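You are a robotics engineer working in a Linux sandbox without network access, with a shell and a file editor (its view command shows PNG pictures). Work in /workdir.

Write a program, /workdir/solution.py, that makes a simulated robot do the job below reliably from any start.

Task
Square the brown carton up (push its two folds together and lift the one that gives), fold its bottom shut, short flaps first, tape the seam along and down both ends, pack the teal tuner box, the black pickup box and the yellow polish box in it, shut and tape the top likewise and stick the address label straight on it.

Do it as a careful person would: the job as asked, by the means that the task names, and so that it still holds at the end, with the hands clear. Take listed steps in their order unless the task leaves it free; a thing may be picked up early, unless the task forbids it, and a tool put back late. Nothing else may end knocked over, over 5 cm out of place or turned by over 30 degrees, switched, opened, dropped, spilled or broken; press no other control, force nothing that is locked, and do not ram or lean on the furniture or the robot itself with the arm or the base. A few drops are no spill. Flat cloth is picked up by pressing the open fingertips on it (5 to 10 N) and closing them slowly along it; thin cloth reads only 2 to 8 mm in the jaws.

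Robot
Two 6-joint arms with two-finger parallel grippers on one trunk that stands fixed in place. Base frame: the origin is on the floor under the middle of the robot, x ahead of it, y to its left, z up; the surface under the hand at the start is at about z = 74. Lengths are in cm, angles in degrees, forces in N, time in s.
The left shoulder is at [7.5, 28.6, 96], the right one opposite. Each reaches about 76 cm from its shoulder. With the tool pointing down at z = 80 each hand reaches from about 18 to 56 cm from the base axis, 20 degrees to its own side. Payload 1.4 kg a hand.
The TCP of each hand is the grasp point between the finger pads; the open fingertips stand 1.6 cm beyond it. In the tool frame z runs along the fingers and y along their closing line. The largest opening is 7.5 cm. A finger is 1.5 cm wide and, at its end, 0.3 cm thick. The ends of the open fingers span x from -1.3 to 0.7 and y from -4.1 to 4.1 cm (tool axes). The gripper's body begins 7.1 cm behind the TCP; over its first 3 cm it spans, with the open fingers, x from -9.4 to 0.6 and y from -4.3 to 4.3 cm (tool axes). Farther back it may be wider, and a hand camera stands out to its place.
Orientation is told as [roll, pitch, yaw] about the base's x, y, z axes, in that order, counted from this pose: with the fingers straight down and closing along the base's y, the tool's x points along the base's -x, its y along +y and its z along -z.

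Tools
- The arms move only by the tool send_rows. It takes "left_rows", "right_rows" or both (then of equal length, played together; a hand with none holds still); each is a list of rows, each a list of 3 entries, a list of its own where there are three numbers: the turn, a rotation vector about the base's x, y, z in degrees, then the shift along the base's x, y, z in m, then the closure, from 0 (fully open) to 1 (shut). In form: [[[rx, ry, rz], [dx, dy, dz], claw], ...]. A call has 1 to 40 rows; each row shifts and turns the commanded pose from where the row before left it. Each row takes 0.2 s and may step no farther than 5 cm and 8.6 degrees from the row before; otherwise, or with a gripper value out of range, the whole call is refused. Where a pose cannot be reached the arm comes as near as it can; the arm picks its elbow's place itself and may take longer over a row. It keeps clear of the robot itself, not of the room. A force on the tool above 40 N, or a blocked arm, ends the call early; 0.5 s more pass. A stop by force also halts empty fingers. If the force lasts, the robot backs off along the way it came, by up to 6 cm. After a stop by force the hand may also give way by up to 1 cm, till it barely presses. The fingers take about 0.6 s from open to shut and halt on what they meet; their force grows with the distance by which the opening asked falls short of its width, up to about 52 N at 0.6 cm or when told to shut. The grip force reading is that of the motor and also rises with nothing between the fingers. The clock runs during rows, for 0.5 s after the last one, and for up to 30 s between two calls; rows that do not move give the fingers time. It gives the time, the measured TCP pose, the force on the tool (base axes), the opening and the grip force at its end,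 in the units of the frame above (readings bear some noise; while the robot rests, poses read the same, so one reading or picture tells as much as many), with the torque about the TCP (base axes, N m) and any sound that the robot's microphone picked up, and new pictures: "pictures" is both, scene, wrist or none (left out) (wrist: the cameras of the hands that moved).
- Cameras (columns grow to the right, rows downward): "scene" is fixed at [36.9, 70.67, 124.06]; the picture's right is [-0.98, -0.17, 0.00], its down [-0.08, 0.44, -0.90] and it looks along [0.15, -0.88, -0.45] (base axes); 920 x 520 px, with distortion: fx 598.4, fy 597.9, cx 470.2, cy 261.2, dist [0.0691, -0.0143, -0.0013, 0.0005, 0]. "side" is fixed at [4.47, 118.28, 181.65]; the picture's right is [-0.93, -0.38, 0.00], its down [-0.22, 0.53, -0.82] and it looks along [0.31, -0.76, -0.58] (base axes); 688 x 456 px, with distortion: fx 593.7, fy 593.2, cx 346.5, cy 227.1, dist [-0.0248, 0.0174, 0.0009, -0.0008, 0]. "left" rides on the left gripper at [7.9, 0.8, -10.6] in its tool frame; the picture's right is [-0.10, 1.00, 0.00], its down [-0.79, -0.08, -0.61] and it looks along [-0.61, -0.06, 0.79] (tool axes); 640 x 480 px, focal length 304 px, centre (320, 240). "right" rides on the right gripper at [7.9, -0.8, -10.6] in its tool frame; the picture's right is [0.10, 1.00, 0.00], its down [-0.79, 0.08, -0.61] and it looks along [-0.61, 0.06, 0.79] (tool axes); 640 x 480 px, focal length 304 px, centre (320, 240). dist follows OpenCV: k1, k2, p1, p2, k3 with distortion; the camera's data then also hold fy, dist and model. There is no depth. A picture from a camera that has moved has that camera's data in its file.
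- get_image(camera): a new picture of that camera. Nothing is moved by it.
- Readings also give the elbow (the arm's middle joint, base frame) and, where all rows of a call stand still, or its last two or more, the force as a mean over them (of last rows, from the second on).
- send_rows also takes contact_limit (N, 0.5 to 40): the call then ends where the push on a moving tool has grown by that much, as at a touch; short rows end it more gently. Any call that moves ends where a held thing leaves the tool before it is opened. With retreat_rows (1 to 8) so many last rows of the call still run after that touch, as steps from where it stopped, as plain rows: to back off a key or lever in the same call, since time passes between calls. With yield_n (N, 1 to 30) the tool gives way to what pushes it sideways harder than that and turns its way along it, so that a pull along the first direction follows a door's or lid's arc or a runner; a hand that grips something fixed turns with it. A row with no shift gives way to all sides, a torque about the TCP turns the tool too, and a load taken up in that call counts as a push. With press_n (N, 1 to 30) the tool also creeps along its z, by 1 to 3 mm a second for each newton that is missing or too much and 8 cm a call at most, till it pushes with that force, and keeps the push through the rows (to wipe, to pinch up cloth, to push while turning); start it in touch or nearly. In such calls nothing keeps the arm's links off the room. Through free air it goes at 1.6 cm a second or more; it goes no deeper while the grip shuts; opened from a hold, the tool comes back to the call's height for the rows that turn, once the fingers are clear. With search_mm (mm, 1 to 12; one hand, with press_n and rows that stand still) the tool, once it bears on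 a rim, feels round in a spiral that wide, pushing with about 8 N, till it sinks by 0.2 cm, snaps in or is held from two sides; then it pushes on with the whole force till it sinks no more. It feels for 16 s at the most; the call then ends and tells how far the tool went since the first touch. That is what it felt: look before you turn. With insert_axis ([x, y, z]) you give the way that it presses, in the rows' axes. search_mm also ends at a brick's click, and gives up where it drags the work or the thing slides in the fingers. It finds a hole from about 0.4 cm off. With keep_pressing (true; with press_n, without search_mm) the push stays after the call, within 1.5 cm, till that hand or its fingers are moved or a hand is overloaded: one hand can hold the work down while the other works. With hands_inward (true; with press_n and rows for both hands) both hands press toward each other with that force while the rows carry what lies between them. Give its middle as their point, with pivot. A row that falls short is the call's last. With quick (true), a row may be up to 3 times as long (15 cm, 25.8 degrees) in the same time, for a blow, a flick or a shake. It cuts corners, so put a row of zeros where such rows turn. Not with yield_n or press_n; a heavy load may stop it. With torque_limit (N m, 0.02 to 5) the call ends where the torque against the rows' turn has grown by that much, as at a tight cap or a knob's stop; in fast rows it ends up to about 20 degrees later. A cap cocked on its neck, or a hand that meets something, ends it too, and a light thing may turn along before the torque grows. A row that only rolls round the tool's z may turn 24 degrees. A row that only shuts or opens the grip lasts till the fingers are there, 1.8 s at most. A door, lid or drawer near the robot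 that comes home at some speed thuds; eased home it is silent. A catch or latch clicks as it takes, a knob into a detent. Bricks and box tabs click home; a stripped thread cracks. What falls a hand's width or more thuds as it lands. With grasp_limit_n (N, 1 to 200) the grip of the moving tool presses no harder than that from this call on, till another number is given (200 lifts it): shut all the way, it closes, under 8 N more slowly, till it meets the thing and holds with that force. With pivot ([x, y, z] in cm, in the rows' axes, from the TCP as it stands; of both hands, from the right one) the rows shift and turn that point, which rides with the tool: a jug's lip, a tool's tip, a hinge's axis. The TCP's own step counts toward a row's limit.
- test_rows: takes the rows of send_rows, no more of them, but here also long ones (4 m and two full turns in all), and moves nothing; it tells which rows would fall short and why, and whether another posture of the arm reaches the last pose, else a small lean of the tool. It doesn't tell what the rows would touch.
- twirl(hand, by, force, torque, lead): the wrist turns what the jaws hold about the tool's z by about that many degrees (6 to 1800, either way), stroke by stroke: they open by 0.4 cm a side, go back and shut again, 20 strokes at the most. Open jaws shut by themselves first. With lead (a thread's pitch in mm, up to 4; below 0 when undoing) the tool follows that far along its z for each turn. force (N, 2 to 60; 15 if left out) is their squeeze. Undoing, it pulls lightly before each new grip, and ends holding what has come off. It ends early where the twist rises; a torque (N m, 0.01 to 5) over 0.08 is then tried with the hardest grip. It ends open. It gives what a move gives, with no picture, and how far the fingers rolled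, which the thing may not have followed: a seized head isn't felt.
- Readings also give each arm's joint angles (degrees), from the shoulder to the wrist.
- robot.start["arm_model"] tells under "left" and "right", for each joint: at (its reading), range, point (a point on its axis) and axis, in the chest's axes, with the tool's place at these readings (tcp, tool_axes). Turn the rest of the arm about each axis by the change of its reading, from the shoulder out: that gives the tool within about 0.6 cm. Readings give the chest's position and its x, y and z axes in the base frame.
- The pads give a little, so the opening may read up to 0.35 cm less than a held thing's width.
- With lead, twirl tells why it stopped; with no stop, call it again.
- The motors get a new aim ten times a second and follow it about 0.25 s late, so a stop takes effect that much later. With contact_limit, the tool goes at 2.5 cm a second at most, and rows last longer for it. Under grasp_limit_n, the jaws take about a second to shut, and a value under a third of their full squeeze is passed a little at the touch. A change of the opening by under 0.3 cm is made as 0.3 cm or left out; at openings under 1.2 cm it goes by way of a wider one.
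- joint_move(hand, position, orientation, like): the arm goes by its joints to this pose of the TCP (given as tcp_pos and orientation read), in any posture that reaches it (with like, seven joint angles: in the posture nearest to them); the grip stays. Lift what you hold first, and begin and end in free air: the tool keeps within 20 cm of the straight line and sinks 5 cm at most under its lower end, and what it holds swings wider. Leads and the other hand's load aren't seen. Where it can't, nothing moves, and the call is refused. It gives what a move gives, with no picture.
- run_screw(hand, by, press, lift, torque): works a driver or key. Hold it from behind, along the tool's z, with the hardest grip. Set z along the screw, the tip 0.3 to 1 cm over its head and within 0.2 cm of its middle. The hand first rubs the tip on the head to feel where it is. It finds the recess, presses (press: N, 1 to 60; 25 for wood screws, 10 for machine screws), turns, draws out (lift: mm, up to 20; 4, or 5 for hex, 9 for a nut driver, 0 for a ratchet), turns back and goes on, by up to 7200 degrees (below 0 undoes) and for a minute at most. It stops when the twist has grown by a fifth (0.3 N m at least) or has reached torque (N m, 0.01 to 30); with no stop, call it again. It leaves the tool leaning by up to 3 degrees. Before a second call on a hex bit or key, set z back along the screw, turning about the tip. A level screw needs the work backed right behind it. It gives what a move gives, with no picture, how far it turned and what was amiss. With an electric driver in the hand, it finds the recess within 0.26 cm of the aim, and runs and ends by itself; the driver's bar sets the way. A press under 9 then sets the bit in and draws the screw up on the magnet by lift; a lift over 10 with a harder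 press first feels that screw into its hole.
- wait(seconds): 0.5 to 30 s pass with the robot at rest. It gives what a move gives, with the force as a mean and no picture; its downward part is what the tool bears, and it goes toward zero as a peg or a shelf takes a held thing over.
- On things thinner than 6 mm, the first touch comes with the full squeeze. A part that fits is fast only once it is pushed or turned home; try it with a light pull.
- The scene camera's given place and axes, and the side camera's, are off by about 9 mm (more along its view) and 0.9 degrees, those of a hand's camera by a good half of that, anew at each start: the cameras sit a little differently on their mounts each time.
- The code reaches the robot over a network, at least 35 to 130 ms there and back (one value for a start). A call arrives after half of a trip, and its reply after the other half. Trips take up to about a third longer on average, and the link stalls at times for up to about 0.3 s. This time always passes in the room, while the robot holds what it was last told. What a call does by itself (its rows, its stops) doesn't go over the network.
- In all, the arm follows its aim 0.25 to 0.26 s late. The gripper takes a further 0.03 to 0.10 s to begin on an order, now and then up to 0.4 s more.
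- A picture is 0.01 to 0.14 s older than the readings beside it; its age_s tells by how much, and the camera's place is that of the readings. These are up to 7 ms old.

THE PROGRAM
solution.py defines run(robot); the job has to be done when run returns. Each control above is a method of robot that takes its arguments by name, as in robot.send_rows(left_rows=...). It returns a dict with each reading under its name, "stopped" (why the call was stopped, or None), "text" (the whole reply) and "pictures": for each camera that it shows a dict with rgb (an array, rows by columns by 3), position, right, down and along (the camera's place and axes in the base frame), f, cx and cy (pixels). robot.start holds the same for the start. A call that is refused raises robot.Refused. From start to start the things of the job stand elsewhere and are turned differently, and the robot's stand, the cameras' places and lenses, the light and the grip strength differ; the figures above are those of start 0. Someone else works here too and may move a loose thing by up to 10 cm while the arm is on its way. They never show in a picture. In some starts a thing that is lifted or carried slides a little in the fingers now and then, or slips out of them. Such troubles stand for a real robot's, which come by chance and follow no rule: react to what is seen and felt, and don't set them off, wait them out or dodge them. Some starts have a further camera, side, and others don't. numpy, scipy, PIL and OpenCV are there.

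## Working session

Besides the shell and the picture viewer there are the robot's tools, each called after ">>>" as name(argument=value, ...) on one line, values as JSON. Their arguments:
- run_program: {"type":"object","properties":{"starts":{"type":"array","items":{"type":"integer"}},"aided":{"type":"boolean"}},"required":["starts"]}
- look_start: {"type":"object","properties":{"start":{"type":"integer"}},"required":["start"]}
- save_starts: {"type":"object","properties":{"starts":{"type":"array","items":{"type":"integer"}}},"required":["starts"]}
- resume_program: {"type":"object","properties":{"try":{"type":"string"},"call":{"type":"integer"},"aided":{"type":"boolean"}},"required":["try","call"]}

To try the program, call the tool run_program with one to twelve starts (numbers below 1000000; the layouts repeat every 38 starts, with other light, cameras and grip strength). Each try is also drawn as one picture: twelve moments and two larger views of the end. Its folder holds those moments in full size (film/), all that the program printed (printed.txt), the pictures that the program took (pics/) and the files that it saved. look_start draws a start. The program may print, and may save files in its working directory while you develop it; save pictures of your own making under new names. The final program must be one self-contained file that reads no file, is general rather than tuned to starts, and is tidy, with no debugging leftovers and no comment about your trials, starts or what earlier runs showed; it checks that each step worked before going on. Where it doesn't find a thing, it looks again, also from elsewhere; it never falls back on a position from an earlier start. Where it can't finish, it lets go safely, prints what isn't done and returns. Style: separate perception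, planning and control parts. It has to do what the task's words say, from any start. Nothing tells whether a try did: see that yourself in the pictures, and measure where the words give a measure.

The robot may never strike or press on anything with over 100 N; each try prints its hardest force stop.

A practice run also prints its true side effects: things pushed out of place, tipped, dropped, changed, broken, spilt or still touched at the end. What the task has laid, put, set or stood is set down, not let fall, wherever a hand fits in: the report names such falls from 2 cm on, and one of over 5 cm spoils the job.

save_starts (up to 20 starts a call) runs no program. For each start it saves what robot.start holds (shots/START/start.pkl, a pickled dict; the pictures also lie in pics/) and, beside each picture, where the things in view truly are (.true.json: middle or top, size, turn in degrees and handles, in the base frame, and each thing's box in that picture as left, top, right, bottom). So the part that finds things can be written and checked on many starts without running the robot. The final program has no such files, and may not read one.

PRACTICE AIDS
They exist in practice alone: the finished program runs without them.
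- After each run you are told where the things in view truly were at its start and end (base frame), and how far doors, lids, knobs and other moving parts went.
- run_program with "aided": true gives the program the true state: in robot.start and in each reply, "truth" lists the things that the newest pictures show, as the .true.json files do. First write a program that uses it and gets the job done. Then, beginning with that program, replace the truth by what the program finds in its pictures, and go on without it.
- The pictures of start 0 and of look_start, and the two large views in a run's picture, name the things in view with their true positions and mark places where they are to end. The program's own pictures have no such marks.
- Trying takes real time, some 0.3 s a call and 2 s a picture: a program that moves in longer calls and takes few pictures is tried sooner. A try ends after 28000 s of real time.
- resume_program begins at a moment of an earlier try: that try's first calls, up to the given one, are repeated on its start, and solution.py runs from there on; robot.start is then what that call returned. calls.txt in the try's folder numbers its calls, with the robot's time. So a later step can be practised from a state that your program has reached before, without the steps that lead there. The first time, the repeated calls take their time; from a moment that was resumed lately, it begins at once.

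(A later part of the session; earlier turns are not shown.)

```bash
cd /workdir && cat src/a_kin.py && cat src/g_ctl.py
```

```text
import itertools
import math
import numpy as np
import cv2
from scipy.spatial.distance import cdist
from scipy.spatial.transform import Rotation
from scipy.optimize import least_squares

# ---------------------------------------------------------------- geometry

X, Y, Z = np.eye(3)
TABLE_Z = 74.0
TOOL_DOWN = np.diag([-1.0, 1.0, -1.0])


def vec(*values):
    return np.array(values, float)


def unit(v):
    return np.asarray(v, float) / np.linalg.norm(v)


def turn(axis, degrees):
    x, y, z = axis
    n = math.sqrt(x * x + y * y + z * z)
    x, y, z = x / n, y / n, z / n
    c, s = math.cos(math.radians(degrees)), math.sin(math.radians(degrees))
    k = 1 - c
    return np.array([[c + x * x * k, x * y * k - z * s, x * z * k + y * s],
                     [x * y * k + z * s, c + y * y * k, y * z * k - x * s],
                     [x * z * k - y * s, y * z * k + x * s, c + z * z * k]])


def rotvec(R):
    return Rotation.from_matrix(R).as_rotvec(degrees=True)


def from_rotvec(v):
    return Rotation.from_rotvec(v, degrees=True).as_matrix()


def from_rpy(rpy):
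    return Rotation.from_euler("xyz", rpy, degrees=True).as_matrix() @ TOOL_DOWN


def to_rpy(R):
    return Rotation.from_matrix(R @ TOOL_DOWN).as_euler("xyz", degrees=True)


def tool_axes(along, camera_side):
    """Tool orientation with the fingers along one direction and the camera toward another."""
    z = unit(along)
    x = unit(camera_side - z * np.dot(camera_side, z))
    return np.column_stack([x, np.cross(z, x), z])


def wrap(degrees, period=360.0):
    return (degrees + period / 2) % period - period / 2


class Pose:
    """A rigid frame: position in cm and rotation matrix."""

    def __init__(self, p=(0, 0, 0), R=None):
        self.p = np.array(p, float)
        self.R = np.eye(3) if R is None else np.array(R, float)

    def __matmul__(self, other):
        return Pose(self.p + self.R @ other.p, self.R @ other.R)

    def __call__(self, *points):
        pts = np.asarray(points[0] if len(points) == 1 else points, float)
        return pts @ self.R.T + self.p

    def inv(self):
        return Pose(-self.R.T @ self.p, self.R.T)

    def shifted(self, d):
        return Pose(self.p + d, self.R)

    def advanced(self, d):
        return Pose(self.p + self.R[:, 2] * d, self.R)

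    def turned(self, axis, degrees, about=None):
        T = turn(axis, degrees)
        about = self.p if about is None else about
        return Pose(about + T @ (self.p - about), T @ self.R)

    def toward(self, other, s):
        return Pose(self.p + s * (other.p - self.p), from_rotvec(s * rotvec(other.R @ self.R.T)) @ self.R)

    def gap(self, other):
        return np.linalg.norm(self.p - other.p), np.linalg.norm(rotvec(other.R @ self.R.T))

    @property
    def yaw(self):
        return math.degrees(math.atan2(self.R[1, 0], self.R[0, 0]))


# ---------------------------------------------------------------- arm kinematics

JOINT_LOW = vec(-148, -88, 2, -88, 2, -118)
JOINT_HIGH = vec(173, 118, 175, 88, 178, 118)
SHOULDER_OUT, SHOULDER_Z, UPPER_ARM, FOREARM, FOREARM_BEND, WRIST_LINK = 2.0, 96.0, 26.4, 25.22, 13.76, 7.4
WRIST_IN_TOOL = vec(-4.4, 0.0, -16.65)
SIDE = {"left": 1.0, "right": -1.0}


def arm_base(hand):
    return vec(6.0, 30.0 * SIDE[hand], SHOULDER_Z)


def arm_points(hand, q):
    """Shoulder, elbow, the two wrist joints and the tool pose at the joint angles q."""
    s = SIDE[hand]
    heading = turn(Z, -s * q[0])
    shoulder = arm_base(hand) + heading @ X * SHOULDER_OUT
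    elbow = shoulder + heading @ turn(Y, q[1]) @ Z * UPPER_ARM
    wrist = elbow + heading @ turn(Y, q[1] + q[2] - FOREARM_BEND) @ Z * FOREARM
    link = heading @ turn(Y, q[1] + q[2] + q[3])
    centre = wrist + link @ Z * WRIST_LINK
    R = link @ turn(X, -s * (q[4] - 90)) @ turn(Z, -s * q[5])
    return shoulder, elbow, wrist, centre, Pose(centre - R @ WRIST_IN_TOOL, R)


def forward(hand, q):
    return arm_points(hand, q)[-1]


def inverse(hand, pose):
    """Joint angles of the elbow-up posture for a tool pose, or None beyond the arm's length."""
    s = SIDE[hand]
    w = pose(WRIST_IN_TOOL) - arm_base(hand)
    azimuth = math.degrees(math.atan2(w[1], w[0]))
    local = turn(Z, -azimuth) @ pose.R
    pitch = math.degrees(math.atan2(local[0, 2], local[2, 2])) % 360
    rest = turn(Y, -pitch) @ local
    swing = math.degrees(math.atan2(-rest[1, 2], rest[2, 2]))
    roll = math.degrees(math.atan2(-rest[0, 1], rest[0, 0]))
    r = math.hypot(w[0], w[1]) - SHOULDER_OUT - WRIST_LINK * math.sin(math.radians(pitch))
    h = w[2] - WRIST_LINK * math.cos(math.radians(pitch))
    c = (r * r + h * h - UPPER_ARM ** 2 - FOREARM ** 2) / (2 * UPPER_ARM * FOREARM)
    if abs(c) > 1:
        return None
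    bend = math.acos(c)
    q2 = math.degrees(math.atan2(r, h) - math.atan2(FOREARM * math.sin(bend), UPPER_ARM + FOREARM * c))
    q3 = math.degrees(bend) + FOREARM_BEND
    return vec(-s * azimuth, q2, q3, pitch - q2 - q3, 90 - s * swing, -s * roll)


def joint_margin(hand, pose):
    """Degrees by which a pose stays inside the joint ranges (5 for each cm of reach left); negative beyond them."""
    q = inverse(hand, pose)
    if q is None:
        return -90.0
    stretch = 5 * (UPPER_ARM + FOREARM) * (1 - math.cos(math.radians(q[2] - FOREARM_BEND) / 2))
    return float(min((q - JOINT_LOW).min(), (JOINT_HIGH - q).min(), stretch))


# ---------------------------------------------------------------- control: moving the arms

JOINT_STIFFNESS = vec(330, 380, 400, 18, 11.5, 11.5)
JOINT_GIVE = np.degrees(1 / JOINT_STIFFNESS) + GEAR_GIVE
OTHER = {"left": "right", "right": "left"}
JOINT_LAG = vec(0.07, 0.12, 0.08, 0.33, 0.27, 0.32)
JOINT_DROOP = vec(-0.07, 0.13, -0.02, -0.04, -0.05, -0.05)


class Arms:
    """Moves both arms in true coordinates, by way of their models."""

    def __init__(self, robot, room):
        self.robot, self.room, self.reply = robot, room, robot.start
        self.models = {hand: ArmModel(hand) for hand in SIDE}
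        self.opening = {hand: self.gap(hand) for hand in SIDE}
        self.load = {hand: None for hand in SIDE}
        self.weight = {hand: (0.0, FINGERTIP) for hand in SIDE}
        self.command, self.aim, self.trim, self.lag = {}, {}, {}, {}
        for hand in SIDE:
            self.rebase(hand)

    def rebase(self, hand):
        """Takes the place where an arm stands as its command."""
        self.command[hand] = Pose(self.reply[hand + "_tcp_pos"], from_rpy(self.reply[hand + "_orientation"]))
        self.aim[hand] = Aim(self.pose(hand), gap=self.opening[hand])
        self.trim[hand], self.lag[hand] = np.zeros(6), np.zeros(6)

    def recalibrate(self, models):
        self.models = models
        for hand in SIDE:
            self.aim[hand] = Aim(self.pose(hand), gap=self.opening[hand])

    def readings(self, hand):
        return np.delete(np.array(self.reply[hand + "_joint angles"], float), 2)

    def pose(self, hand):
        return self.models[hand].tool(self.readings(hand))

    def gap(self, hand):
        return float(self.reply[hand + "_finger_gap"])

    def force(self, hand):
        return np.array(self.reply[hand + "_force"], float)

    def posture(self, hand):
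        return Posture(hand, inverse(hand, self.pose(hand)), self.gap(hand), self.load[hand])

    def carrying(self, hand, q):
        weight, middle = self.weight[hand]
        return joint_torques(hand, q, Z * weight, forward(hand, q)(middle))

    def commands_for(self, hand, track):
        """The poses to command so that the soft, rubbing joints follow a list of aims."""
        commands, last = [self.command[hand]], self.models[hand].readings(self.aim[hand].pose)
        for aim in track:
            q = self.models[hand].readings(aim.pose)
            if q is None or last is None:
                raise Trouble(f"a place is out of the {hand} arm's reach")
            self.lag[hand], last = np.clip(self.lag[hand] + q - last, -JOINT_LAG, JOINT_LAG), q
            torques = joint_torques(hand, q, aim.push, forward(hand, q)(aim.point)) + self.carrying(hand, q)
            q = q + torques * JOINT_GIVE + self.lag[hand] + self.trim[hand] - JOINT_DROOP
            if min((q - JOINT_LOW).min(), (JOINT_HIGH - q).min()) < 0.5:
                raise Trouble(f"a place is out of the {hand} arm's reach")
            commands.append(forward(hand, q))
        return commands

    def play(self, tracks, **options):
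        """Plays lists of aims, one aim a row. Returns whether all rows ran."""
        commands = {hand: self.commands_for(hand, track) for hand, track in tracks.items()}
        rows = {hand: [] for hand in tracks}
        for k in range(len(next(iter(tracks.values())))):
            steps = {hand: (poses[k + 1].p - poses[k].p, rotvec(poses[k + 1].R @ poses[k].R.T)) for hand, poses in commands.items()}
            parts = int(max(max(np.linalg.norm(shift) / 4.8, np.linalg.norm(spin) / 8.3) for shift, spin in steps.values())) + 1
            for hand, (shift, spin) in steps.items():
                if tracks[hand][k].gap is not None:
                    self.opening[hand] = tracks[hand][k].gap
                claw = float(np.clip(1 - self.opening[hand] / FULL_GAP, 0, 1))
                rows[hand] += [[(spin / parts).tolist(), (shift / parts / 100).tolist(), claw]] * parts
        count = len(next(iter(rows.values())))
        calls = math.ceil(count / 40)
        for k in range(calls):
            part = slice(k * count // calls, (k + 1) * count // calls)
            self.reply = self.robot.send_rows(**{hand + "_rows": rows[hand][part] for hand in rows}, **options)
            if self.reply["stopped"] or "out of reach" in self.reply["text"]:
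                for hand in tracks:
                    self.opening[hand] = FULL_GAP * (1 - rows[hand][part][0][2])
                    self.rebase(hand)
                return False
        for hand, track in tracks.items():
            self.command[hand], self.aim[hand] = commands[hand][-1], track[-1].changed(gap=self.opening[hand])
        return True

    def move(self, goals, pace=2.5, rest=0, **options):
        """Moves along straight lines through a pose or aim, or a list of them, for each hand; pace is in cm a row."""
        goals = {hand: [g if isinstance(g, Aim) else Aim(g) for g in (goal if isinstance(goal, list) else [goal])]
                 for hand, goal in goals.items()}
        tracks = {hand: [self.aim[hand]] for hand in goals}
        for k in range(max(map(len, goals.values()))):
            legs = {hand: (tracks[hand][-1], aims[min(k, len(aims) - 1)]) for hand, aims in goals.items()}
            length = max(max(a.pose.gap(b.pose)[0], a.pose.gap(b.pose)[1] / 3, np.linalg.norm(a.push - b.push) / 5)
                         for a, b in legs.values())
            count = max(1, math.ceil(length / pace))
            for hand, (a, b) in legs.items():
                tracks[hand] += [a.toward(b, (n + 1) / count) for n in range(count)]
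        return self.play({hand: track[1:] + track[-1:] * rest for hand, track in tracks.items()}, **options)

    def grip(self, hand, gap, **options):
        return self.play({hand: [self.aim[hand].changed(gap=gap)] * 2}, **options)

    def travel(self, hand, goal, ignore=(), pace=4.0):
        """Takes one arm to an aim by a free way."""
        if joint_margin(hand, goal.pose) < 1:
            raise Trouble(f"a place is out of the {hand} arm's reach")
        for _ in range(2):
            way = [inverse(hand, self.aim[hand].pose)]
            way += self.room.route(hand, way[0], inverse(hand, goal.pose), max(self.gap(hand), goal.gap or 0),
                                   self.posture(OTHER[hand]), self.load[hand], ignore)
            track = []
            for a, b in zip(way, way[1:]):
                shift, spin = forward(hand, a).gap(forward(hand, b))
                count = math.ceil(max(shift * 1.1, spin / 1.9, np.abs(b - a).max() / 2) / pace + 0.01)
                track += [Aim(forward(hand, a + (b - a) * (n + 1) / count)) for n in range(count)]
            track[len(track) // 3:] = [aim.changed(gap=goal.gap) for aim in track[len(track) // 3:]]
            self.trim[hand] = np.zeros(6)
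            if self.play({hand: track + [goal]}):
                return
        raise Trouble(f"the {hand} arm was stopped on its way")

    def miss(self, hand):
        return self.pose(hand)(self.aim[hand].point) - self.aim[hand].place

    def strain(self, hand):
        q = self.readings(hand)
        carried = np.degrees(self.carrying(hand, q) / JOINT_STIFFNESS)
        return inverse(hand, self.command[hand]) - q - carried - self.trim[hand] - self.lag[hand] + JOINT_DROOP

    def felt(self, hand):
        """The force with which the tool pushes, from how far the joints give way."""
        q = self.readings(hand)
        give = [np.degrees(joint_torques(hand, q, axis, forward(hand, q)(self.aim[hand].point)) / JOINT_STIFFNESS) for axis in (X, Y, Z)]
        return np.linalg.lstsq((np.array(give) / JOINT_LAG).T, self.strain(hand) / JOINT_LAG, rcond=None)[0]

    def settle(self, *hands, within=0.15):
        """Makes up for what is left of the joints' friction and of a load's weight, in free air."""
        for _ in range(3):
            off = [hand for hand in hands if np.linalg.norm(self.miss(hand)) > within]
            if not off:
                return
            for hand in off:
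                miss = inverse(hand, self.aim[hand].pose) - inverse(hand, self.pose(hand))
                self.trim[hand] = np.clip(self.trim[hand] + 0.7 * miss, -3, 3)
            self.play({hand: [self.aim[hand]] for hand in off})

    def look(self, hand):
        picture = self.robot.get_image(camera=hand)["pictures"][hand]
        return View(hand, picture, self.readings(hand), self.models[hand])
```

```bash
cd /workdir && cat src/d_things.py src/f_plan.py src/f2_flaps.py src/f2_gun.py
```

```text
# ---------------------------------------------------------------- the things' shapes

CARD = 0.34
FLAP = 8.1
WALL_HALF = vec(11.17, 8.17)
HINGE_HEIGHT = (4.7, 5.1)
SHUT_HEIGHT = HINGE_HEIGHT[1] + CARD / 2
OPEN_HEIGHT = HINGE_HEIGHT[1] + FLAP


class Carton:
    """The squared carton. Its frame lies in the middle of the walls, x along the seam and z toward the upper end."""

    def __init__(self, pose):
        self.pose = pose

    def flap(self, axis, side, angle):
        """Frame on a flap's hinge, y along the flap and z out of its outer face. Axis 0 has the short flaps."""
        out = side * np.eye(3)[axis]
        along = math.cos(math.radians(angle)) * Z - math.sin(math.radians(angle)) * out
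        across = np.cross(Z, out)
        return self.pose @ Pose(out * WALL_HALF[axis] + Z * HINGE_HEIGHT[axis], np.column_stack([across, along, np.cross(across, along)]))

    def flap_block(self, axis, side, angle):
        return Block(self.flap(axis, side, angle) @ Pose((0, FLAP / 2, 0)), (2 * WALL_HALF[1 - axis] - CARD, FLAP, CARD))

    def blocks(self, short=0.0, long=0.0):
        """Walls and upper flaps, these folded in by the given angles (one for both, or one for each side)."""
        blocks = []
        for axis, angles in enumerate((short, long)):
            for side, angle in zip((1, -1), np.broadcast_to(angles, 2)):
                size = np.append(2 * WALL_HALF + CARD, OPEN_HEIGHT + HINGE_HEIGHT[axis])
                size[axis] = CARD
                middle = side * np.eye(3)[axis] * WALL_HALF[axis] + Z * (HINGE_HEIGHT[axis] - size[2] / 2)
                blocks += [Block(self.pose @ Pose(middle), size), self.flap_block(axis, side, angle)]
        return blocks

    def hull(self, below=OPEN_HEIGHT, above=OPEN_HEIGHT):
        return Block(self.pose @ Pose((0, 0, (above - below) / 2)), (*(2 * WALL_HALF + CARD), above + below))


ROLL = vec(3.7, 0.9, 0.0)
ROLLER = vec(14.15, -5.05, 0.0)
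ROLLER_RADIUS = 1.2
GUN_WIDTH = 5.8
HANDLE_Y = -1.7
GUN_BALLS = np.array([(*(ROLL + turn(Z, a) @ X * 3.3 + Z * z), 2.1) for a in range(0, 360, 45) for z in (-1, 1)]
                     + [(x, HANDLE_Y, 0, 1.7) for x in (-14, -11.5, -9, -6.5, -4)]
                     + [(x, y, z, 1.3) for x, y in ((14.15, -5.05), (12.7, -2.8), (10.5, -4)) for z in (-1.6, 1.6)])


def gun_blocks(gun):
    """The tape gun's roll, nose and handle. Its frame has x toward the nose and z up as it lies."""
    return [Block(gun @ Pose(ROLL), (10, 10, GUN_WIDTH)), Block(gun @ Pose((11.5, -3.9, 0)), (7.8, 4.8, GUN_WIDTH)),
            Block(gun @ Pose((-8.3, HANDLE_Y, 0)), (14.2, 2.1, 3.6))]


# ---------------------------------------------------------------- planning: room for the arms

TOOL_TURNS = np.array([from_rotvec((a, b, 0)) @ turn(Z, roll) @ TOOL_DOWN for a in range(-84, 85, 14) for b in range(-84, 57, 14)
                       for roll in range(-160, 161, 20) if math.hypot(a, b) < 86])


class Trouble(Exception):
    """A step could not be done."""


class Aim:
    """Where a tool is to be, with what force one of its points is to push there, and how wide its jaws stand."""

    def __init__(self, pose, push=(0, 0, 0), point=FINGERTIP, gap=None):
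        self.pose, self.push, self.point, self.gap = pose, np.array(push, float), np.array(point, float), gap

    @classmethod
    def at(cls, place, axes, point=FINGERTIP, push=(0, 0, 0), gap=None):
        return cls(Pose(place - axes @ point, axes), push, point, gap)

    @property
    def place(self):
        return self.pose(self.point)

    def changed(self, **parts):
        return Aim(**{**vars(self), **parts})

    def away(self, shift):
        """The same aim, shifted and pushing on nothing."""
        return self.changed(pose=self.pose.shifted(shift), push=(0, 0, 0))

    def toward(self, other, s):
        def between(a, b):
            return a + s * (b - a)

        gap = other.gap if self.gap is None or other.gap is None else between(self.gap, other.gap)
        return Aim.at(between(self.place, other.place), self.pose.toward(other.pose, s).R, between(self.point, other.point),
                      between(self.push, other.push), gap)

    def posture(self, hand, load=None):
        return Posture(hand, inverse(hand, self.pose), self.gap or 0.0, load)


class Room:
    """The obstacles round the arms, and free ways between them."""

    def __init__(self):
        self.blocks = {"shelf": Block(Pose((-2, 0, 86)), (37, 120, 7)), "trunk": Block(Pose((0, 0, 100)), (12, 12, 120)),
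                       "table": Block(Pose((60, 0, TABLE_Z - 20)), (200, 200, 40))}
        self.random = np.random.default_rng(0)

    def clearance(self, posture, other=None, ignore=(), touched=()):
        """Least distance of an arm from the obstacles, itself and the other arm. Fingertips may meet touched blocks."""
        points, radii = posture.outline[:, :3], posture.outline[:, 3]
        gaps = [(block.distances(points) - radii).min() for name, block in self.blocks.items() if name not in ignore]
        for block in touched:
            distances = block.distances(points) - radii
            distances[:len(FINGER_TAPER)] = np.where(FINGER_TAPER > 10, 10, distances[:len(FINGER_TAPER)] * FINGER_TAPER)
            gaps.append(distances.min())
        gaps.append(ball_gap(posture.front, posture.upper_arm) - 1.5)
        if other is not None:
            gaps.append(ball_gap(posture.bulk, other.bulk))
        return float(min(gaps))

    def ease(self, hand, aim, other=None, load=None, ignore=(), touched=()):
        """How well an arm takes an aim: its clearance in cm, or less where a joint nears its end."""
        reach = joint_margin(hand, aim.pose) / 5
        if reach < 0.6:
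            return reach - 5
        room = self.clearance(aim.posture(hand, load), other, ignore, touched)
        return min(reach, room, 3.0) + 0.05 * min(reach, 7.0) + 0.05 * min(room, 6.0)

    def choose(self, hand, options, others=None, load=None, ignore=(), touched=None, least=0.8):
        """Of options (penalty, list of aims) the aims that the arm takes with most ease."""
        best, chosen = -math.inf, None
        for penalty, aims in options:
            worst = math.inf
            for k in sorted(range(len(aims)), key=lambda k: -abs(2 * k - len(aims))):
                other = others[k] if isinstance(others, list) else others
                worst = min(worst, self.ease(hand, aims[k], other, load, ignore, touched[k] if touched else ()))
                if worst - penalty <= best or worst < least:
                    break
            else:
                best, chosen, self.last_ease = worst - penalty, aims, worst
        if chosen is None:
            raise Trouble(f"the {hand} hand has no room to work")
        return chosen

    def route(self, hand, start, goal, gap, other=None, load=None, ignore=()):
        """Joint angles of the corners of a free way from start to goal."""
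        def room_at(q):
            return self.clearance(Posture(hand, q, gap, load), other, ignore)

        ends = [(q, room_at(q) - 0.2) for q in (start, goal)]

        def free(a, b):
            count = int(np.abs(b - a).max() / 3) + 1
            for k in sorted(range(1, count + 1), key=lambda k: -(k & -k)):
                q = a + (b - a) * k / count
                if room_at(q) < min([2.5] + [have + 0.08 * np.abs(q - end).max() for end, have in ends]):
                    return False
            return True

        if free(start, goal):
            return [goal]
        trees = [[(start, None)], [(goal, None)]]
        for attempt in range(1500):
            spread = 15 + attempt / 8
            target = start + (goal - start) * self.random.random() + self.random.normal(size=6) * spread
            target = np.clip(target, np.maximum(JOINT_LOW + 4, (-90, -50, 30, -90, 0, -120)), np.minimum(JOINT_HIGH - 4, 130))
            joins = []
            for tree in trees:
                node = min(tree, key=lambda item: np.linalg.norm(item[0] - target))
                if not free(node[0], target):
                    target_near = node[0] + (target - node[0]) * 0.3
                    if free(node[0], target_near):
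                        tree.append((target_near, node))
                    continue
                tree.append((target, node))
                joins.append(tree[-1])
            if len(joins) == 2:
                return self.shortened(self.branch(joins[0])[::-1] + self.branch(joins[1])[1:], free)[1:]
        raise Trouble(f"no free way for the {hand} arm")

    @staticmethod
    def branch(node):
        return [node[0]] + (Room.branch(node[1]) if node[1] else [])

    @staticmethod
    def shortened(way, free):
        for _ in range(5):
            k = 1
            while k < len(way) - 1:
                nearer = (2 * way[k] + way[k - 1] + way[k + 1]) / 4
                if free(way[k - 1], way[k + 1]):
                    del way[k]
                    continue
                if free(way[k - 1], nearer) and free(nearer, way[k + 1]):
                    way[k] = nearer
                k += 1
        return way


# ---------------------------------------------------------------- planning: folding the flaps

CREASE_TORQUE = (31.0, 46.0)
SPAN_OFFSET = 2.4
HOLD_FORCE = 19.0


def crease_force(axis, angle, reach):
    return CREASE_TORQUE[axis] / reach * np.interp(angle, (0, 11, 60), (0, 1, 0.8))


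def fold_options(carton, axis, side, stations, offsets, drag=0.0):
    """Ways to fold a flap with the pad of the outer finger; stations are (angle, reach from the hinge, gap)."""
    upright = carton.flap(axis, side, 0)
    across, out = upright.R[:, 0], upright.R[:, 2]
    tilts = [(tilt, fade) for tilt in range(-48, 49, 12) for fade in (0, 0.004)[:1 + (abs(tilt) > 20)]]
    for offset, camera, (tilt, fade), lean, growth in itertools.product(offsets, (1, -1), tilts, (0, 12, 24, 36), (0, 0.15, 0.3)):
        aims = []
        for angle, reach, gap in stations:
            flap = carton.flap(axis, side, angle)
            axes = turn(across, lean + growth * angle) @ turn(out, tilt * (1 - fade * angle)) @ tool_axes(-Z, camera * across)
            outer = np.sign(axes[:, 1] @ out)
            corner = vec(-0.3 - np.sign(round(axes[2, 0], 3)), outer * (gap / 2 + 0.25 * (lean + (1 + growth) * angle > 90)), 1.6)
            push = -(flap.R[:, 2] + flap.R[:, 1] * drag * math.cos(math.radians(angle))) * crease_force(axis, angle, reach)
            place = flap(0, reach, CARD / 2) + carton.pose.R[:, 1 - axis] * offset
            aims.append(Aim.at(place, axes, corner, push, gap))
        beside = aims[0].away(out * (aims[0].gap / 2 - 0.5))
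        yield lean / 60 + growth / 2 + abs(tilt) / 150 + abs(offset - offsets[0]) / 10, [beside.away(Z * 3.5), beside] + aims


def span_aim(carton, angle, load=1.0):
    """The open left hand with one fingertip on the left short flap; at 90 degrees the other meets the right one."""
    flap = carton.flap(0, 1, angle)
    side = carton.pose.R[:, 1]
    axes = turn(carton.pose.R[:, 0], -28) @ tool_axes(-Z, side)
    corner = vec(0.7, FULL_GAP / 2, 1.6)
    reach = WALL_HALF[0] - FULL_GAP / 2
    return Aim.at(flap(SPAN_OFFSET, reach, CARD / 2), axes, corner, -flap.R[:, 2] * load * crease_force(0, angle, reach), FULL_GAP)


def pinch_options(carton, angles):
    """Ways for the right hand to take the far long flap by its corner and turn it."""
    seam = carton.pose.R[:, 0]
    for tilt in range(30, 81, 10):
        aims = []
        for angle in angles:
            flap = carton.flap(1, -1, angle)
            axes = turn(flap.R[:, 2], tilt) @ tool_axes(-flap.R[:, 1], -seam)
            aims.append(Aim.at(flap(0, 6.6, 0) - seam * 9.4, axes, vec(-0.3, 0, 0.3), gap=0.0))
        around = aims[0].changed(gap=3.0)
        yield abs(tilt - 55) / 100, [around.away(-around.pose.R[:, 2] * 4.5), around] + aims


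def fin_options(carton):
    """Ways for the shut right hand to press both long flaps down with the edge of its fin, laid across the seam."""
    tip = vec(-1.3, 0, 1.6)
    stations = ((4.2, 9.0, 0), (4.2, 6.3, 1), (3.8, 4.0, 6), (3.4, 1.8, 11), (2.6, 0.0, HOLD_FORCE))
    for along, swing, roll in itertools.product((3, 5, 7), (95, 80, 65), (0, -15, -30)):
        axes = carton.pose.R @ turn(Z, swing) @ turn(Y, 2 - roll / 6) @ turn(X, roll) @ tool_axes(X - Z, X + Z)
        aims = [Aim.at(carton.pose(along, across, SHUT_HEIGHT + height), axes, tip, -Z * force, 0.0) for across, height, force in stations]
        yield abs(swing - 85) / 60 + abs(roll) / 40 + (7 - along) / 8, aims


# ---------------------------------------------------------------- planning: the tape gun

def handle_grasp(along, pitch, camera):
    """The tool's pose in the gun's frame, with the hand's camera toward the nose (1) or the handle's end (-1)."""
    return Pose((along, HANDLE_Y, -0.5), tool_axes(turn(Y, -pitch) @ -Z, X * camera))


TAPE_END = 6.0
TAPING_GRASP = handle_grasp(-6.0, 10, 1)


def gun_load(grasp):
    return np.column_stack([grasp.inv()(GUN_BALLS[:, :3]), GUN_BALLS[:, 3]])


def swing_poses(start, goal, count=6):
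    """Poses of the lying gun on the way from one pose to another, turning about its roll."""
    hub = Pose(ROLL)
    return [(start @ hub).toward(goal @ hub, k / (count - 1)) @ hub.inv() for k in range(count)]


def swing_options(poses):
    for along, pitch in itertools.product((-7.5, -9.0, -10.5), (0, -10, -20, -30)):
        aims = [Aim(pose @ handle_grasp(along, pitch, -1), gap=0.0) for pose in poses]
        first, last = aims[0].changed(gap=6.0), aims[-1].changed(gap=6.0)
        yield abs(pitch + 10) / 40 + abs(along + 9) / 10, [first.away(Z * 6), first] + aims + [last, last.away(Z * 6)]


def gun_on(carton, along, height, handle):
    """The gun with its roller at a place over the seam and its handle raised by an angle from the way it goes."""
    nose = turn(Y, -handle) @ -X
    axes = carton.pose.R @ np.column_stack([nose, np.cross(Y, nose), Y])
    return Pose(carton.pose(along, 0, height) - axes @ ROLLER, axes)


def taping_aims(carton):
    """The left hand's aims that lay the tape up the right wall, along the seam and down the left wall, and cut it."""
    end, top = WALL_HALF[0] + CARD / 2, SHUT_HEIGHT
    low = top - TAPE_END
    stations = [(-end, low, 180, 3.0, 0, 88), (-end, low, 180, 0.5, 0, 88), (-end, low, 180, 0, 3, 88), (-end, top - 2.5, 180, 0, 3, 88),
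                (-end, top, 180, 0, 3, 88), (-end, top, 135, 0, 5, 88), (-end, top, 90, 0, 8, 88), (-5.5, top, 90, 0, 10, 82),
                (0, top, 90, 0, 8, 66), (5.5, top, 90, 0, 6, 50), (end, top, 90, 0, 5, 36), (end, top, 45, 0, 4, 36),
                (end, top, 0, 0, 3, 36), (end, low + 2.5, 0, 0, 3, 36), (end, low, 0, 0, 3, 36), (end, low, 0, 0, 3, 50), (end, low, 0, 0, 3, 62)]
    aims = []
    for along, height, facing, clear, force, handle in stations:
        normal = turn(Y, -facing) @ X
        centre = vec(along, 0, height) + normal * (ROLLER_RADIUS + clear)
        pose = gun_on(carton, centre[0], centre[2], handle) @ TAPING_GRASP
        aims.append(Aim(pose, -carton.pose.R @ normal * force, TAPING_GRASP.inv()(ROLLER), 0.0))
    return aims
```

```bash
cd /workdir && cat src/x_dev.py exp/lib5.py exp/e29.py exp/e30.py mock.py lg.sh last.sh dev.py
```

```text
# ---- development helpers (not part of the final program)
import time, pickle
np.set_printoptions(precision=2, suppress=True, linewidth=200)
_LOG = open("log.txt", "w")
def log(*a):
    print(*[round(float(x), 2) if isinstance(x, (float, np.floating)) else x for x in a], file=_LOG, flush=True)
CAL35 = {"left": [1.13, 0.67, -0.4, -1.34, -0.39, 0.25, -0.31, -0.08, -0.2, 0.37, 0.11, 0.01, -0.06, -0.95], "right": [-0.48, 0.64, 0.02, 1.0, 1.12, -4.56, 0.05, 0.21, 0.12, 0.08, 0.16, -0.14, -0.4, -1.23]}
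CAL12 = {"left": [0.52, 0.5, 0.04, 0.37, 0.71, -0.5, -0.35, 0.35, 0.0, 0.25, 0.07, -0.1, 0.05, -0.98], "right": [0.12, 0.06, -0.27, 1.07, 0.31, -2.25, -0.09, 0.11, -0.53, 0.63, 0.44, -0.07, -0.31, -0.49]}
FRAME = Pose().turned(Z, -1.1, vec(6, 0, 0)).shifted(vec(0, -0.15, 0))
class Spy:
    def __init__(s, robot):
        s.robot, s.start, s.Refused, s.n, s.truth, s.arms, s.wall = robot, robot.start, robot.Refused, 0, {}, None, None
        s.take({"truth": [dict(name="red tape gun", centre=[48.9, 27.2, 76.9], yaw=5.0, tilt=0)]}); s.take(robot.start); s.dump = open("replies.pkl", "wb")
    def take(s, r):
        if r.get("truth"): s.seen = any("gun" in t["name"] for t in r["truth"])
        for t in r.get("truth", []) or []:
            t = dict(t)
            if not t.get("moved"):
                t["moved"] = True
                for k in ("centre", "pivot"):
                    if k in t: t[k] = FRAME(vec(*t[k])).round(1).tolist()
                if "axis" in t: t["axis"] = (FRAME.R @ t["axis"]).tolist()
                if "handles" in t: t["handles"] = FRAME(np.array(t["handles"], float)).round(1).tolist()
                if "yaw" in t: t["yaw"] = round(t["yaw"] + FRAME.yaw, 1)
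            s.truth[t["name"]] = t
            if t["name"].endswith("wall"): s.axis = np.array(t["axis"])
            if t["name"].endswith("wall"): s.wall = round(180 - t["now"], 1) if "back" in t["name"] else t["now"]
    def get_image(s, **k):
        r = s.robot.get_image(**k); s.n += 1; s.take(r); return r
    def joint_move(s, **k):
        r = s.robot.joint_move(**k); s.n += 1; return r
    def test_rows(s, **k):
        s.n += 1; return s.robot.test_rows(**k)
    def wait(s, **k):
        s.n += 1; return s.robot.wait(**k)
    def send_rows(s, **k):
        r = s.robot.send_rows(**k); s.n += 1; s.take(r)
        pickle.dump((s.n, {a: b for a, b in r.items() if a != "pictures"}, dict(s.truth)), s.dump); s.dump.flush()
        for h in SIDE:
            if h + "_rows" in k:
                P = s.arms.models[h].tool(np.delete(np.array(r[h + "_joint angles"], float), 2))
                log(f"#{s.n} t{r['t']:.0f} {h[0]} tip", P(FINGERTIP), to_rpy(P.R).round(0), "F", np.round(r[h + "_force"]), "gap", r[h + "_finger_gap"], r["stopped"] or "")
        extra = [l[:200] for l in r["text"].split("\n") if l and not l.startswith(("t:", "left_", "right_", "chest", "left joints", "right joints", "truth", "stops so far"))]
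        if extra: log("    ", extra)
        return r
    def carton(s):
        c = s.truth["brown carton"]; ey = -unit(s.axis); ex = turn(Z, c["yaw"]) @ X; ex = unit(ex - ey * (ex @ ey)); ez = np.cross(ex, ey)
        w = math.radians(s.wall)
        return Pose(np.array(c["centre"]) + ez * (0.17 + 8 * math.sin(w)) + ex * 8 * math.cos(w), np.column_stack([ex, -ez, ey]))
    def upper(s):
        P = s.carton(); up = P.R[2, 2] > 0
        ex = P.R[:, 0] * np.sign(P.R[1, 0]); yaw = math.degrees(math.atan2(ex[1], ex[0]))
        return Carton(Pose(P.p, turn(Z, yaw + (90 - s.wall) * 0.0)))
    def gun(s):
        k = s.truth["red tape gun"]; return Pose(k["centre"], turn(Z, k["yaw"]))
    def state(s, cam="scene", gun=False):
        if cam: s.get_image(camera=cam)
        T = s.truth; c = T.get("brown carton", {})
        log("   carton", c.get("centre"), c.get("yaw"), c.get("tilt"), "wall", s.wall, "B", [T.get(f"brown carton {w} bottom flap", {}).get("now") for w in ("left", "right", "front", "back")], "T", [T.get(f"brown carton {w} top flap", {}).get("now") for w in ("left", "right", "front", "back")])
        if gun and "red tape gun" in T: k = T["red tape gun"]; log("    gun", k["centre"], k["yaw"], k["tilt"], k.get("handles"), "(seen)" if s.seen else "(old)")
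def dev_rig(robot, cal=CAL35, sync=True):
    spy = Spy(robot); room = Room(); arms = Arms(spy, room); spy.arms = arms
    if sync:
        for h in SIDE:
            arms.reply = spy.joint_move(hand=h, position=list(arms.reply[h + "_tcp_pos"]), orientation=list(arms.reply[h + "_orientation"]), like=list(arms.reply[h + "_joint angles"]))
    if cal: arms.recalibrate({h: ArmModel(h, cal[h]) for h in SIDE})
    return spy, room, arms
def blocks35(room):
    room.blocks["leaflet"] = Block(Pose((66.7, -2.5, 74), turn(Y, 25)) @ Pose((2, 0, 15)), (4, 42, 30))
    room.blocks["wall"] = Block(Pose((50, -61, 100)), (200, 20, 200))
    room.blocks["gun"] = Block(FRAME @ Pose((48.9, 27.2, 76.9), turn(Z, 5)), (30.7, 12.5, 5.8))
    room.blocks["feeder"] = Block(Pose((65, -33, 77.7), turn(Z, -90)), (12, 15, 7.6))
    room.blocks["teal"] = Block(Pose((42.6, -37.8, 76), turn(Z, 83)), (11, 5.5, 4))
    room.blocks["black"] = Block(Pose((34.5, -32, 75.7), turn(Z, -90)), (11.5, 5, 3.5))
    room.blocks["yellow"] = Block(Pose((48.4, -27.3, 75.7), turn(Z, 3)), (8.5, 4, 3.5))
def contact(spy, arms, h, name, end="bottom"):
    T = spy.truth; fl = T[f"brown carton {name} {end} flap"]; piv = vec(*fl["pivot"]); ax = unit(fl["axis"])
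    out = unit(np.cross(ax, Z)); out *= np.sign(out @ (piv - spy.carton().p)); a = math.radians(fl["now"])
    al = Z * math.cos(a) - out * math.sin(a); nn = out * math.cos(a) + Z * math.sin(a); g = arms.gap(h)
    cs = arms.pose(h)(np.array([(x, y * (g / 2 + w), 1.6) for x in (-1.3, .7) for y in (-1, 1) for w in (0, .25)])) - piv
    c = np.column_stack([cs @ np.cross(Z, out), cs @ al, cs @ nn]); c = c[(c[:, 2] > -2) & (c[:, 1] < 9.5)]
    return c[np.argmin(c[:, 2])].round(1) if len(c) else None
def why(room, hand, aim, other=None, load=None, touched=()):
    p = aim.posture(hand, load); pts, rad = p.outline[:, :3], p.outline[:, 3]
    g = {n: (b.distances(pts) - rad) for n, b in list(room.blocks.items()) + list(enumerate(touched))}
    g = {n: (round(float(d.min()), 1), int(d.argmin())) for n, d in g.items() if d.min() < 3}
    return dict(g, margin=round(joint_margin(hand, aim.pose)), own=round(ball_gap(p.front, p.upper_arm) - 1.5, 1), other=other and round(ball_gap(p.bulk, other.bulk), 1))

def show(room, hand, aims, K, others=None, touched=None):
    if touched:
        for k, a in enumerate(aims):
            p = a.posture(hand); o = others[k] if isinstance(others, list) else others
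            log("    ", k, "margin", round(joint_margin(hand, a.pose)), "room", room.clearance(p, None, ("carton",)), "touched", room.clearance(p, None, ("carton",), touched[k]), "other", o and ball_gap(p.bulk, o.bulk))
    log(hand, "ease", room.last_ease, "z", K.pose.R.T @ aims[2].pose.R[:, 2], K.pose.R.T @ aims[-1].pose.R[:, 2], "x", K.pose.R.T @ aims[2].pose.R[:, 0], "at", K.pose.inv()(aims[-1].place))
def fold_shorts(spy, room, arms):
    K = spy.upper(); room.blocks["carton"] = K.hull()
    SL = [(a, 6.4, 4.0) for a in (0, 20, 40, 60, 75, 75, 75)]
    SR = [(0, 6.6, 3.8), (20, 6.6, 3.8), (40, 6.6, 3.8), (60, 6.4, 3.8), (78, 6.1, 3.8), (90, 5.3, 1.5), (102, 4.6, 1.5)]
    tl = [K.blocks(max(20, a)) for a, _, _ in SL[:1] * 2 + SL]; tr = [K.blocks(max(20, a)) for a, _, _ in SR[:1] * 2 + SR]
    L = room.choose("left", fold_options(K, 0, 1, SL, [2.5]), ignore=("carton",), touched=tl); show(room, "left", L, K, None, tl)
    Lp = [a.posture("left") for a in L]; Lp[-1] = span_aim(K, 92).posture("left")
    R = room.choose("right", fold_options(K, 0, -1, SR, [2.5, 1.5, 3.5]), Lp, ignore=("carton",), touched=tr); show(room, "right", R, K, Lp, tr)
    arms.travel("left", L[0]); arms.travel("right", R[0])
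    arms.move({"left": L[1], "right": R[1]}); arms.settle("left", "right")
    for k in range(2, 9):
        arms.move({"left": L[k], "right": R[k]}, pace=1.0); spy.state(None); log("   contacts", contact(spy, arms, "left", "left"), contact(spy, arms, "right", "right"))
        if spy.wall < 65: raise Trouble("shear")
    arms.move({"left": [L[5].away(0), L[4].away(0), L[3].away(Z)]}, pace=1.2); spy.state()
    K = spy.upper(); room.blocks["carton"] = K.hull()
    arms.move({"left": span_aim(K, 28, 0)}, rest=2); arms.settle("left")
    arms.move({"left": [span_aim(K, 45, 0.2), span_aim(K, 60, 0.5), span_aim(K, 76, 0.9), span_aim(K, 93)]}, pace=1.0); spy.state()
    hold = arms.aim["left"].changed(push=-Z * 6, point=vec(0.7, 0, 1.6))
    arms.move({"left": hold, "right": [R[7].away(0), R[7].away(Z * 2 - K.pose.R[:, 0] * 2), R[7].away(Z * 9 - K.pose.R[:, 0] * 6)]}, pace=1.5); spy.state(); spy.state("left")
    log("L tips in K", spy.upper().pose.inv()(arms.pose("left")([(0.7, 3.75, 1.6), (0.7, -3.75, 1.6)])).round(2).tolist())
def without(blocks, k): return blocks[:k] + blocks[k + 1:]
def fold_longs(spy, room, arms):
    K = spy.upper(); room.blocks["carton"] = K.hull()
    A = (0, 18, 35, 50, 66); me = arms.posture("left")
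    tf = [without(K.blocks(92, (0, a)), 7) for a in (0, 0) + A]
    F = room.choose("right", pinch_options(K, A), [me] * 5 + [None] * 2, ignore=("carton",), touched=tf); show(room, "right", F, K)
    arms.travel("right", F[0]); arms.move({"right": F[1]}, pace=1.2); arms.settle("right"); arms.grip("right", 0)
    arms.move({"right": F[3:5]}, pace=1.0)
    arms.move({"left": arms.aim["left"].away(-arms.aim["left"].pose.R[:, 2] * 12)}, pace=2)
    arms.move({"right": F[5:]}, pace=1.0); spy.state()
    K = spy.upper(); room.blocks["carton"] = K.hull()
    S = [(0, 6.9, 4.5), (12, 7.0, 4.5), (24, 7.0, 4.5), (38, 7.0, 4.5), (56, 6.8, 4.5), (74, 6.5, 4.5), (91, 6.2, 4.5)]
    tn = [K.blocks(92, (max(20, a), 66 if a < 50 else 46)) for a, _, _ in S[:1] * 2 + S]
    N = room.choose("left", fold_options(K, 1, 1, S, [-3]), [arms.posture("right")] * 6 + [F[5].posture("right")] * 3, ignore=("carton",), touched=tn); show(room, "left", N, K)
    arms.travel("left", N[0]); arms.move({"left": N[1]}, pace=1.2); arms.settle("left")
    back = [F[6]] * 4 + [F[5], F[5].toward(F[4], 0.3), F[5].toward(F[4], 0.7)]
    arms.move({"left": N[2:], "right": [r.changed(push=-l.push * vec(1, 1, 0) * 0.9 - Z * 6 * (k < 5)) for k, (l, r) in enumerate(zip(N[2:], back))]}, pace=0.8); spy.state()
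    arms.move({"left": [a.away(0) for a in N[7:4:-1]] + [N[5].away(Z * 4 + K.pose.R[:, 1] * 2)]}, pace=1.5)
    arms.grip("right", 3); arms.move({"right": arms.aim["right"].away(-arms.aim["right"].pose.R[:, 2] * 5)}); spy.state()
    arms.travel("left", Aim(Pose((32, 24, 100), TOOL_DOWN), gap=6.0))
    K = spy.upper(); room.blocks["carton"] = K.hull(above=12)
    H = room.choose("right", fin_options(K), arms.posture("left"), ignore=("carton",)); show(room, "right", H, K)
    arms.travel("right", H[0]); arms.settle("right")
    for h in H[1:]: arms.move({"right": h}, pace=0.8); spy.state(None)
    spy.state()
    log("R tip in K", spy.upper().pose.inv()(arms.pose("right")(-1.3, 0, 1.6)), "felt", K.pose.R.T @ arms.felt("right"))
def set_gun(room, gun):
    for k in ("gun", "gun0", "gun1", "gun2"): room.blocks.pop(k, None)
    if gun is not None: room.blocks.update({f"gun{k}": b for k, b in enumerate(gun_blocks(gun))})
GUNS = ("gun0", "gun1", "gun2")
def swing_gun(spy, room, arms, goal):
    gun = spy.gun(); set_gun(room, gun); poses = swing_poses(gun, goal)
    log("gun clear of carton", [round(min(room.blocks["carton"].distances(p(GUN_BALLS[:, :3])) - GUN_BALLS[:, 3]), 1) for p in poses])
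    A = room.choose("left", swing_options(poses), arms.posture("right"), ignore=GUNS, touched=[gun_blocks(p)[:2] for p in poses[:1] * 2 + poses + poses[-1:] * 2])
    log("swing ease", room.last_ease, to_rpy(A[1].pose.R), gun.inv()(A[1].pose.p))
    arms.travel("left", A[0]); arms.move({"left": A[1]}, pace=1.5); arms.settle("left"); arms.grip("left", 0); spy.state("left", gun=True)
    arms.move({"left": A[3:-2]}, pace=1.5); arms.grip("left", 6); arms.move({"left": A[-1]}); spy.state("left", gun=True); spy.state(gun=True)
    if spy.gun().gap(goal)[1] > 20: log("gun not seen"); spy.truth["red tape gun"].update(centre=goal.p, yaw=goal.yaw)
    set_gun(room, spy.gun())
def take_gun(spy, room, arms):
    gun = spy.gun(); set_gun(room, gun); g = Aim(gun @ TAPING_GRASP, gap=6.0)
    log("take ease", room.ease("left", g, arms.posture("right"), None, GUNS, gun_blocks(gun)[:2]), why(room, "left", g, arms.posture("right")), len(FINGER_OUTLINE), len(HOUSING))
    arms.travel("left", g.away(Z * 6)); arms.move({"left": g}, pace=1.5); arms.settle("left"); arms.grip("left", 0); spy.state("left", gun=True)
    set_gun(room, None); arms.load["left"] = gun_load(TAPING_GRASP)
    for dz in (1.5, 3, 3):
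        arms.move({"left": arms.aim["left"].away(Z * dz)}, pace=1.0); spy.state(gun=True); log("felt", arms.felt("left"), arms.strain("left"))
    spy.state("left")
def run(robot):
    spy, room, arms = dev_rig(robot); blocks35(room)
    spy.state(); arms.move({"left": span_aim(spy.upper(), 93).changed(push=-Z * 6)})
    fold_longs(spy, room, arms)
    room.blocks["carton"] = spy.upper().hull(above=5.5)
    swing_gun(spy, room, arms, Pose((37, 27, 76.9), turn(Z, 47)) @ Pose(-ROLL)); take_gun(spy, room, arms)
def roller(spy, arms):
    K = spy.upper(); P = arms.pose("left") @ TAPING_GRASP.inv(); h = K.pose.R.T @ -P.R[:, 0]
    log("    roller", K.pose.inv()(P(ROLLER)), "h", round(math.degrees(math.atan2(h[2], h[0]))), "felt", K.pose.R.T @ arms.felt("left"), "strain", arms.strain("left")[3:], "true", K.pose.inv()(vec(*spy.truth["red tape gun"]["centre"])) - K.pose.inv()(P.p) if spy.seen else "")
def run(robot):
    spy, room, arms = dev_rig(robot); blocks35(room); set_gun(room, None)
    arms.opening["left"] = 0; arms.recalibrate(arms.models)
    arms.load["left"] = gun_load(TAPING_GRASP); arms.weight["left"] = (3.0, TAPING_GRASP.inv()(0.5, -1, 0))
    spy.state(); K = spy.upper(); room.blocks["carton"] = K.hull(above=5.5)
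    T = taping_aims(K); Lp = [t.posture("left", arms.load["left"]) for t in T]
    H = room.choose("right", fin_options(K), Lp[7], ignore=("carton",)); show(room, "right", H, K)
    side = H[-1].changed(pose=H[-1].pose.shifted(-K.pose.R[:, 1] * 8), push=-Z * 12)
    for k, t in enumerate(T): log(k, why(room, "left", t, (H[-1] if k <= 7 else side).posture("right"), arms.load["left"]))
    arms.move({"right": H[-2:]}, pace=0.8); spy.state(); log("R tip in K", spy.upper().pose.inv()(arms.pose("right")(-1.3, 0, 1.6)), "felt", K.pose.R.T @ arms.felt("right"))
    arms.travel("left", T[0]); roller(spy, arms); arms.settle("left"); spy.state(); roller(spy, arms); spy.state("right")
    for k, t in enumerate(T[1:], 1):
        arms.move({"left": t}, pace=0.7); log("station", k); spy.state("scene" if k in (2, 4, 7, 10, 14, 16) else None); roller(spy, arms)
        if k == 7:
            spy.state("right"); arms.move({"right": [H[-1].away(Z * 0.6), side.away(Z * 0.6), side]}, pace=1.2); spy.state(); spy.state("right")
    arms.move({"left": T[-1].away(K.pose.R[:, 0] * 4)}, pace=0.7); spy.state(); spy.state("side"); roller(spy, arms)
#!/usr/bin/env python3
# dry run of solution.py without physics: mock.py RUN_DIR [local call number]
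import sys, os, pickle, runpy, numpy as np, time
src = os.path.abspath(sys.argv[1]); os.makedirs('/tmp/mock', exist_ok=True); os.chdir('/tmp/mock')
G = runpy.run_path('/workdir/solution.py'); globals().update({k: G[k] for k in ('Pose','from_rpy','to_rpy','from_rotvec','inverse')})
if src.endswith('.pkl'):
    r = pickle.load(open(src, 'rb')); import glob, json
    truth = {t['name']: t for f in glob.glob(os.path.dirname(src) + '/pics/*.true.json') for t in json.load(open(f))['things']}
else:
    f = open(src + '/replies.pkl', 'rb'); want = int(sys.argv[2]) if len(sys.argv) > 2 else 10**9
    while True:
        try: n, rr, tt = pickle.load(f)
        except EOFError: break
        r, truth = rr, tt
        if n >= want: break
class Robot:
    class Refused(Exception): pass
    def __init__(s):
        s.r = dict(r, truth=list(truth.values()), stopped=None, text='', pictures={}); s.start = dict(s.r)
        s.P = {h: Pose(r[h + '_tcp_pos'], from_rpy(r[h + '_orientation'])) for h in ('left', 'right')}
    def send_rows(s, **k):
        for h in s.P:
            rows = k.get(h + '_rows')
            if not rows: continue
            assert 1 <= len(rows) <= 40
            for w, d, c in rows:
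                assert np.linalg.norm(w) <= 8.6 and np.linalg.norm(d) <= 0.05 and 0 <= c <= 1
                s.P[h] = Pose(s.P[h].p + 100 * np.array(d), from_rotvec(w) @ s.P[h].R)
            n = len(rows)
            s.r.update({h + '_tcp_pos': list(s.P[h].p), h + '_orientation': list(to_rpy(s.P[h].R)), h + '_joint angles': list(np.insert(inverse(h, s.P[h]), 2, 0)), h + '_finger_gap': round(max(7.5 * (1 - c), float(os.environ.get('GAP', 0))), 2)})
        s.r['t'] += 0.2 * n + 0.6
        return dict(s.r)
    def get_image(s, camera): return dict(s.r, pictures={camera: dict(rgb=np.zeros((480, 640, 3), np.uint8), f=304, cx=320, cy=240)})
    def joint_move(s, **k): return dict(s.r)
    def wait(s, **k): return dict(s.r)
t = time.time(); R = Robot(); G['run'](R); print('mock ok; robot time', round(R.r['t'] - r['t']), 'cpu', round(time.time() - t))
#!/bin/bash
# compact view of the last log
grep -v '^L [0-9]\|^right \|^left ' $(/workdir/last.sh)/log.txt | sed 's/ T \[.*//; s/ gap 0.0//; s/  */ /g; s/\[ /[/g' | cut -c1-${1:-150}
#!/bin/bash
ls -d /workdir/runs/*/ | sort | tail -1
# offline helpers
import json, pickle, glob, os, sys
for _f in ('a_kin','b_body','c_calib','d_things','f_plan','f2_flaps','f2_gun','g_ctl'): exec(open(f'/workdir/src/{_f}.py').read())
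np.set_printoptions(precision=2, suppress=True, linewidth=200)
def load(path):
    d=json.load(open(path[:-4]+'.json')); d['rgb']=cv2.imread(path)[:,:,::-1].copy(); return d
def campose(d):
    M=np.array([d['right'],d['down'],d['along']],float).T
    return Pose(d['position'],Rotation.from_matrix(M).as_matrix())
def proj(d,pts,P=None):
    P=P or campose(d); c=P.inv()(np.asarray(pts,float))
    return np.stack([d['f']*c[...,0]/c[...,2]+d['cx'],d['f']*c[...,1]/c[...,2]+d['cy']],-1)
def truth(i):
    th={}
    for f in glob.glob(f'/workdir/shots/{i}/pics/*.true.json'):
        for t in json.load(open(f))['things']: th[t['name']]=t
    return th
def draw(im,uv,col=(255,0,0),closed=True):
    cv2.polylines(im,[np.round(np.asarray(uv)*16).astype(np.int32)],closed,col,1,cv2.LINE_AA,4)
def save(im,name='/workdir/pics/m.png'): cv2.imwrite(name,im[:,:,::-1])
def grid(ims,cols,w=None):
    if w: ims=[cv2.resize(i,(w,int(i.shape[0]*w/i.shape[1])),interpolation=cv2.INTER_AREA) for i in ims]
    h=max(i.shape[0] for i in ims); ww=max(i.shape[1] for i in ims); rows=(len(ims)+cols-1)//cols
    M=np.zeros((rows*h,cols*ww,3),np.uint8)
    for k,i in enumerate(ims): M[(k//cols)*h:(k//cols)*h+i.shape[0],(k%cols)*ww:(k%cols)*ww+i.shape[1]]=i
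    return M
CAL35 = {"left": [1.13, 0.67, -0.4, -1.34, -0.39, 0.25, -0.31, -0.08, -0.2, 0.37, 0.11, 0.01, -0.06, -0.95], "right": [-0.48, 0.64, 0.02, 1.0, 1.12, -4.56, 0.05, 0.21, 0.12, 0.08, 0.16, -0.14, -0.4, -1.23]}
def replies(run):
    f=open(f'/workdir/runs/{run}/replies.pkl','rb'); out=[]
    while True:
        try: out.append(pickle.load(f))
        except EOFError: return out
def projd(d,pts):
    c=campose(d).inv()(np.asarray(pts,float))
    return cv2.projectPoints(c,np.zeros(3),np.zeros(3),np.array([[d['f'],0,d['cx']],[0,d.get('fy',d['f']),d['cy']],[0,0,1]]),np.array(d.get('dist',[0]*5),float))[0][:,0]
```

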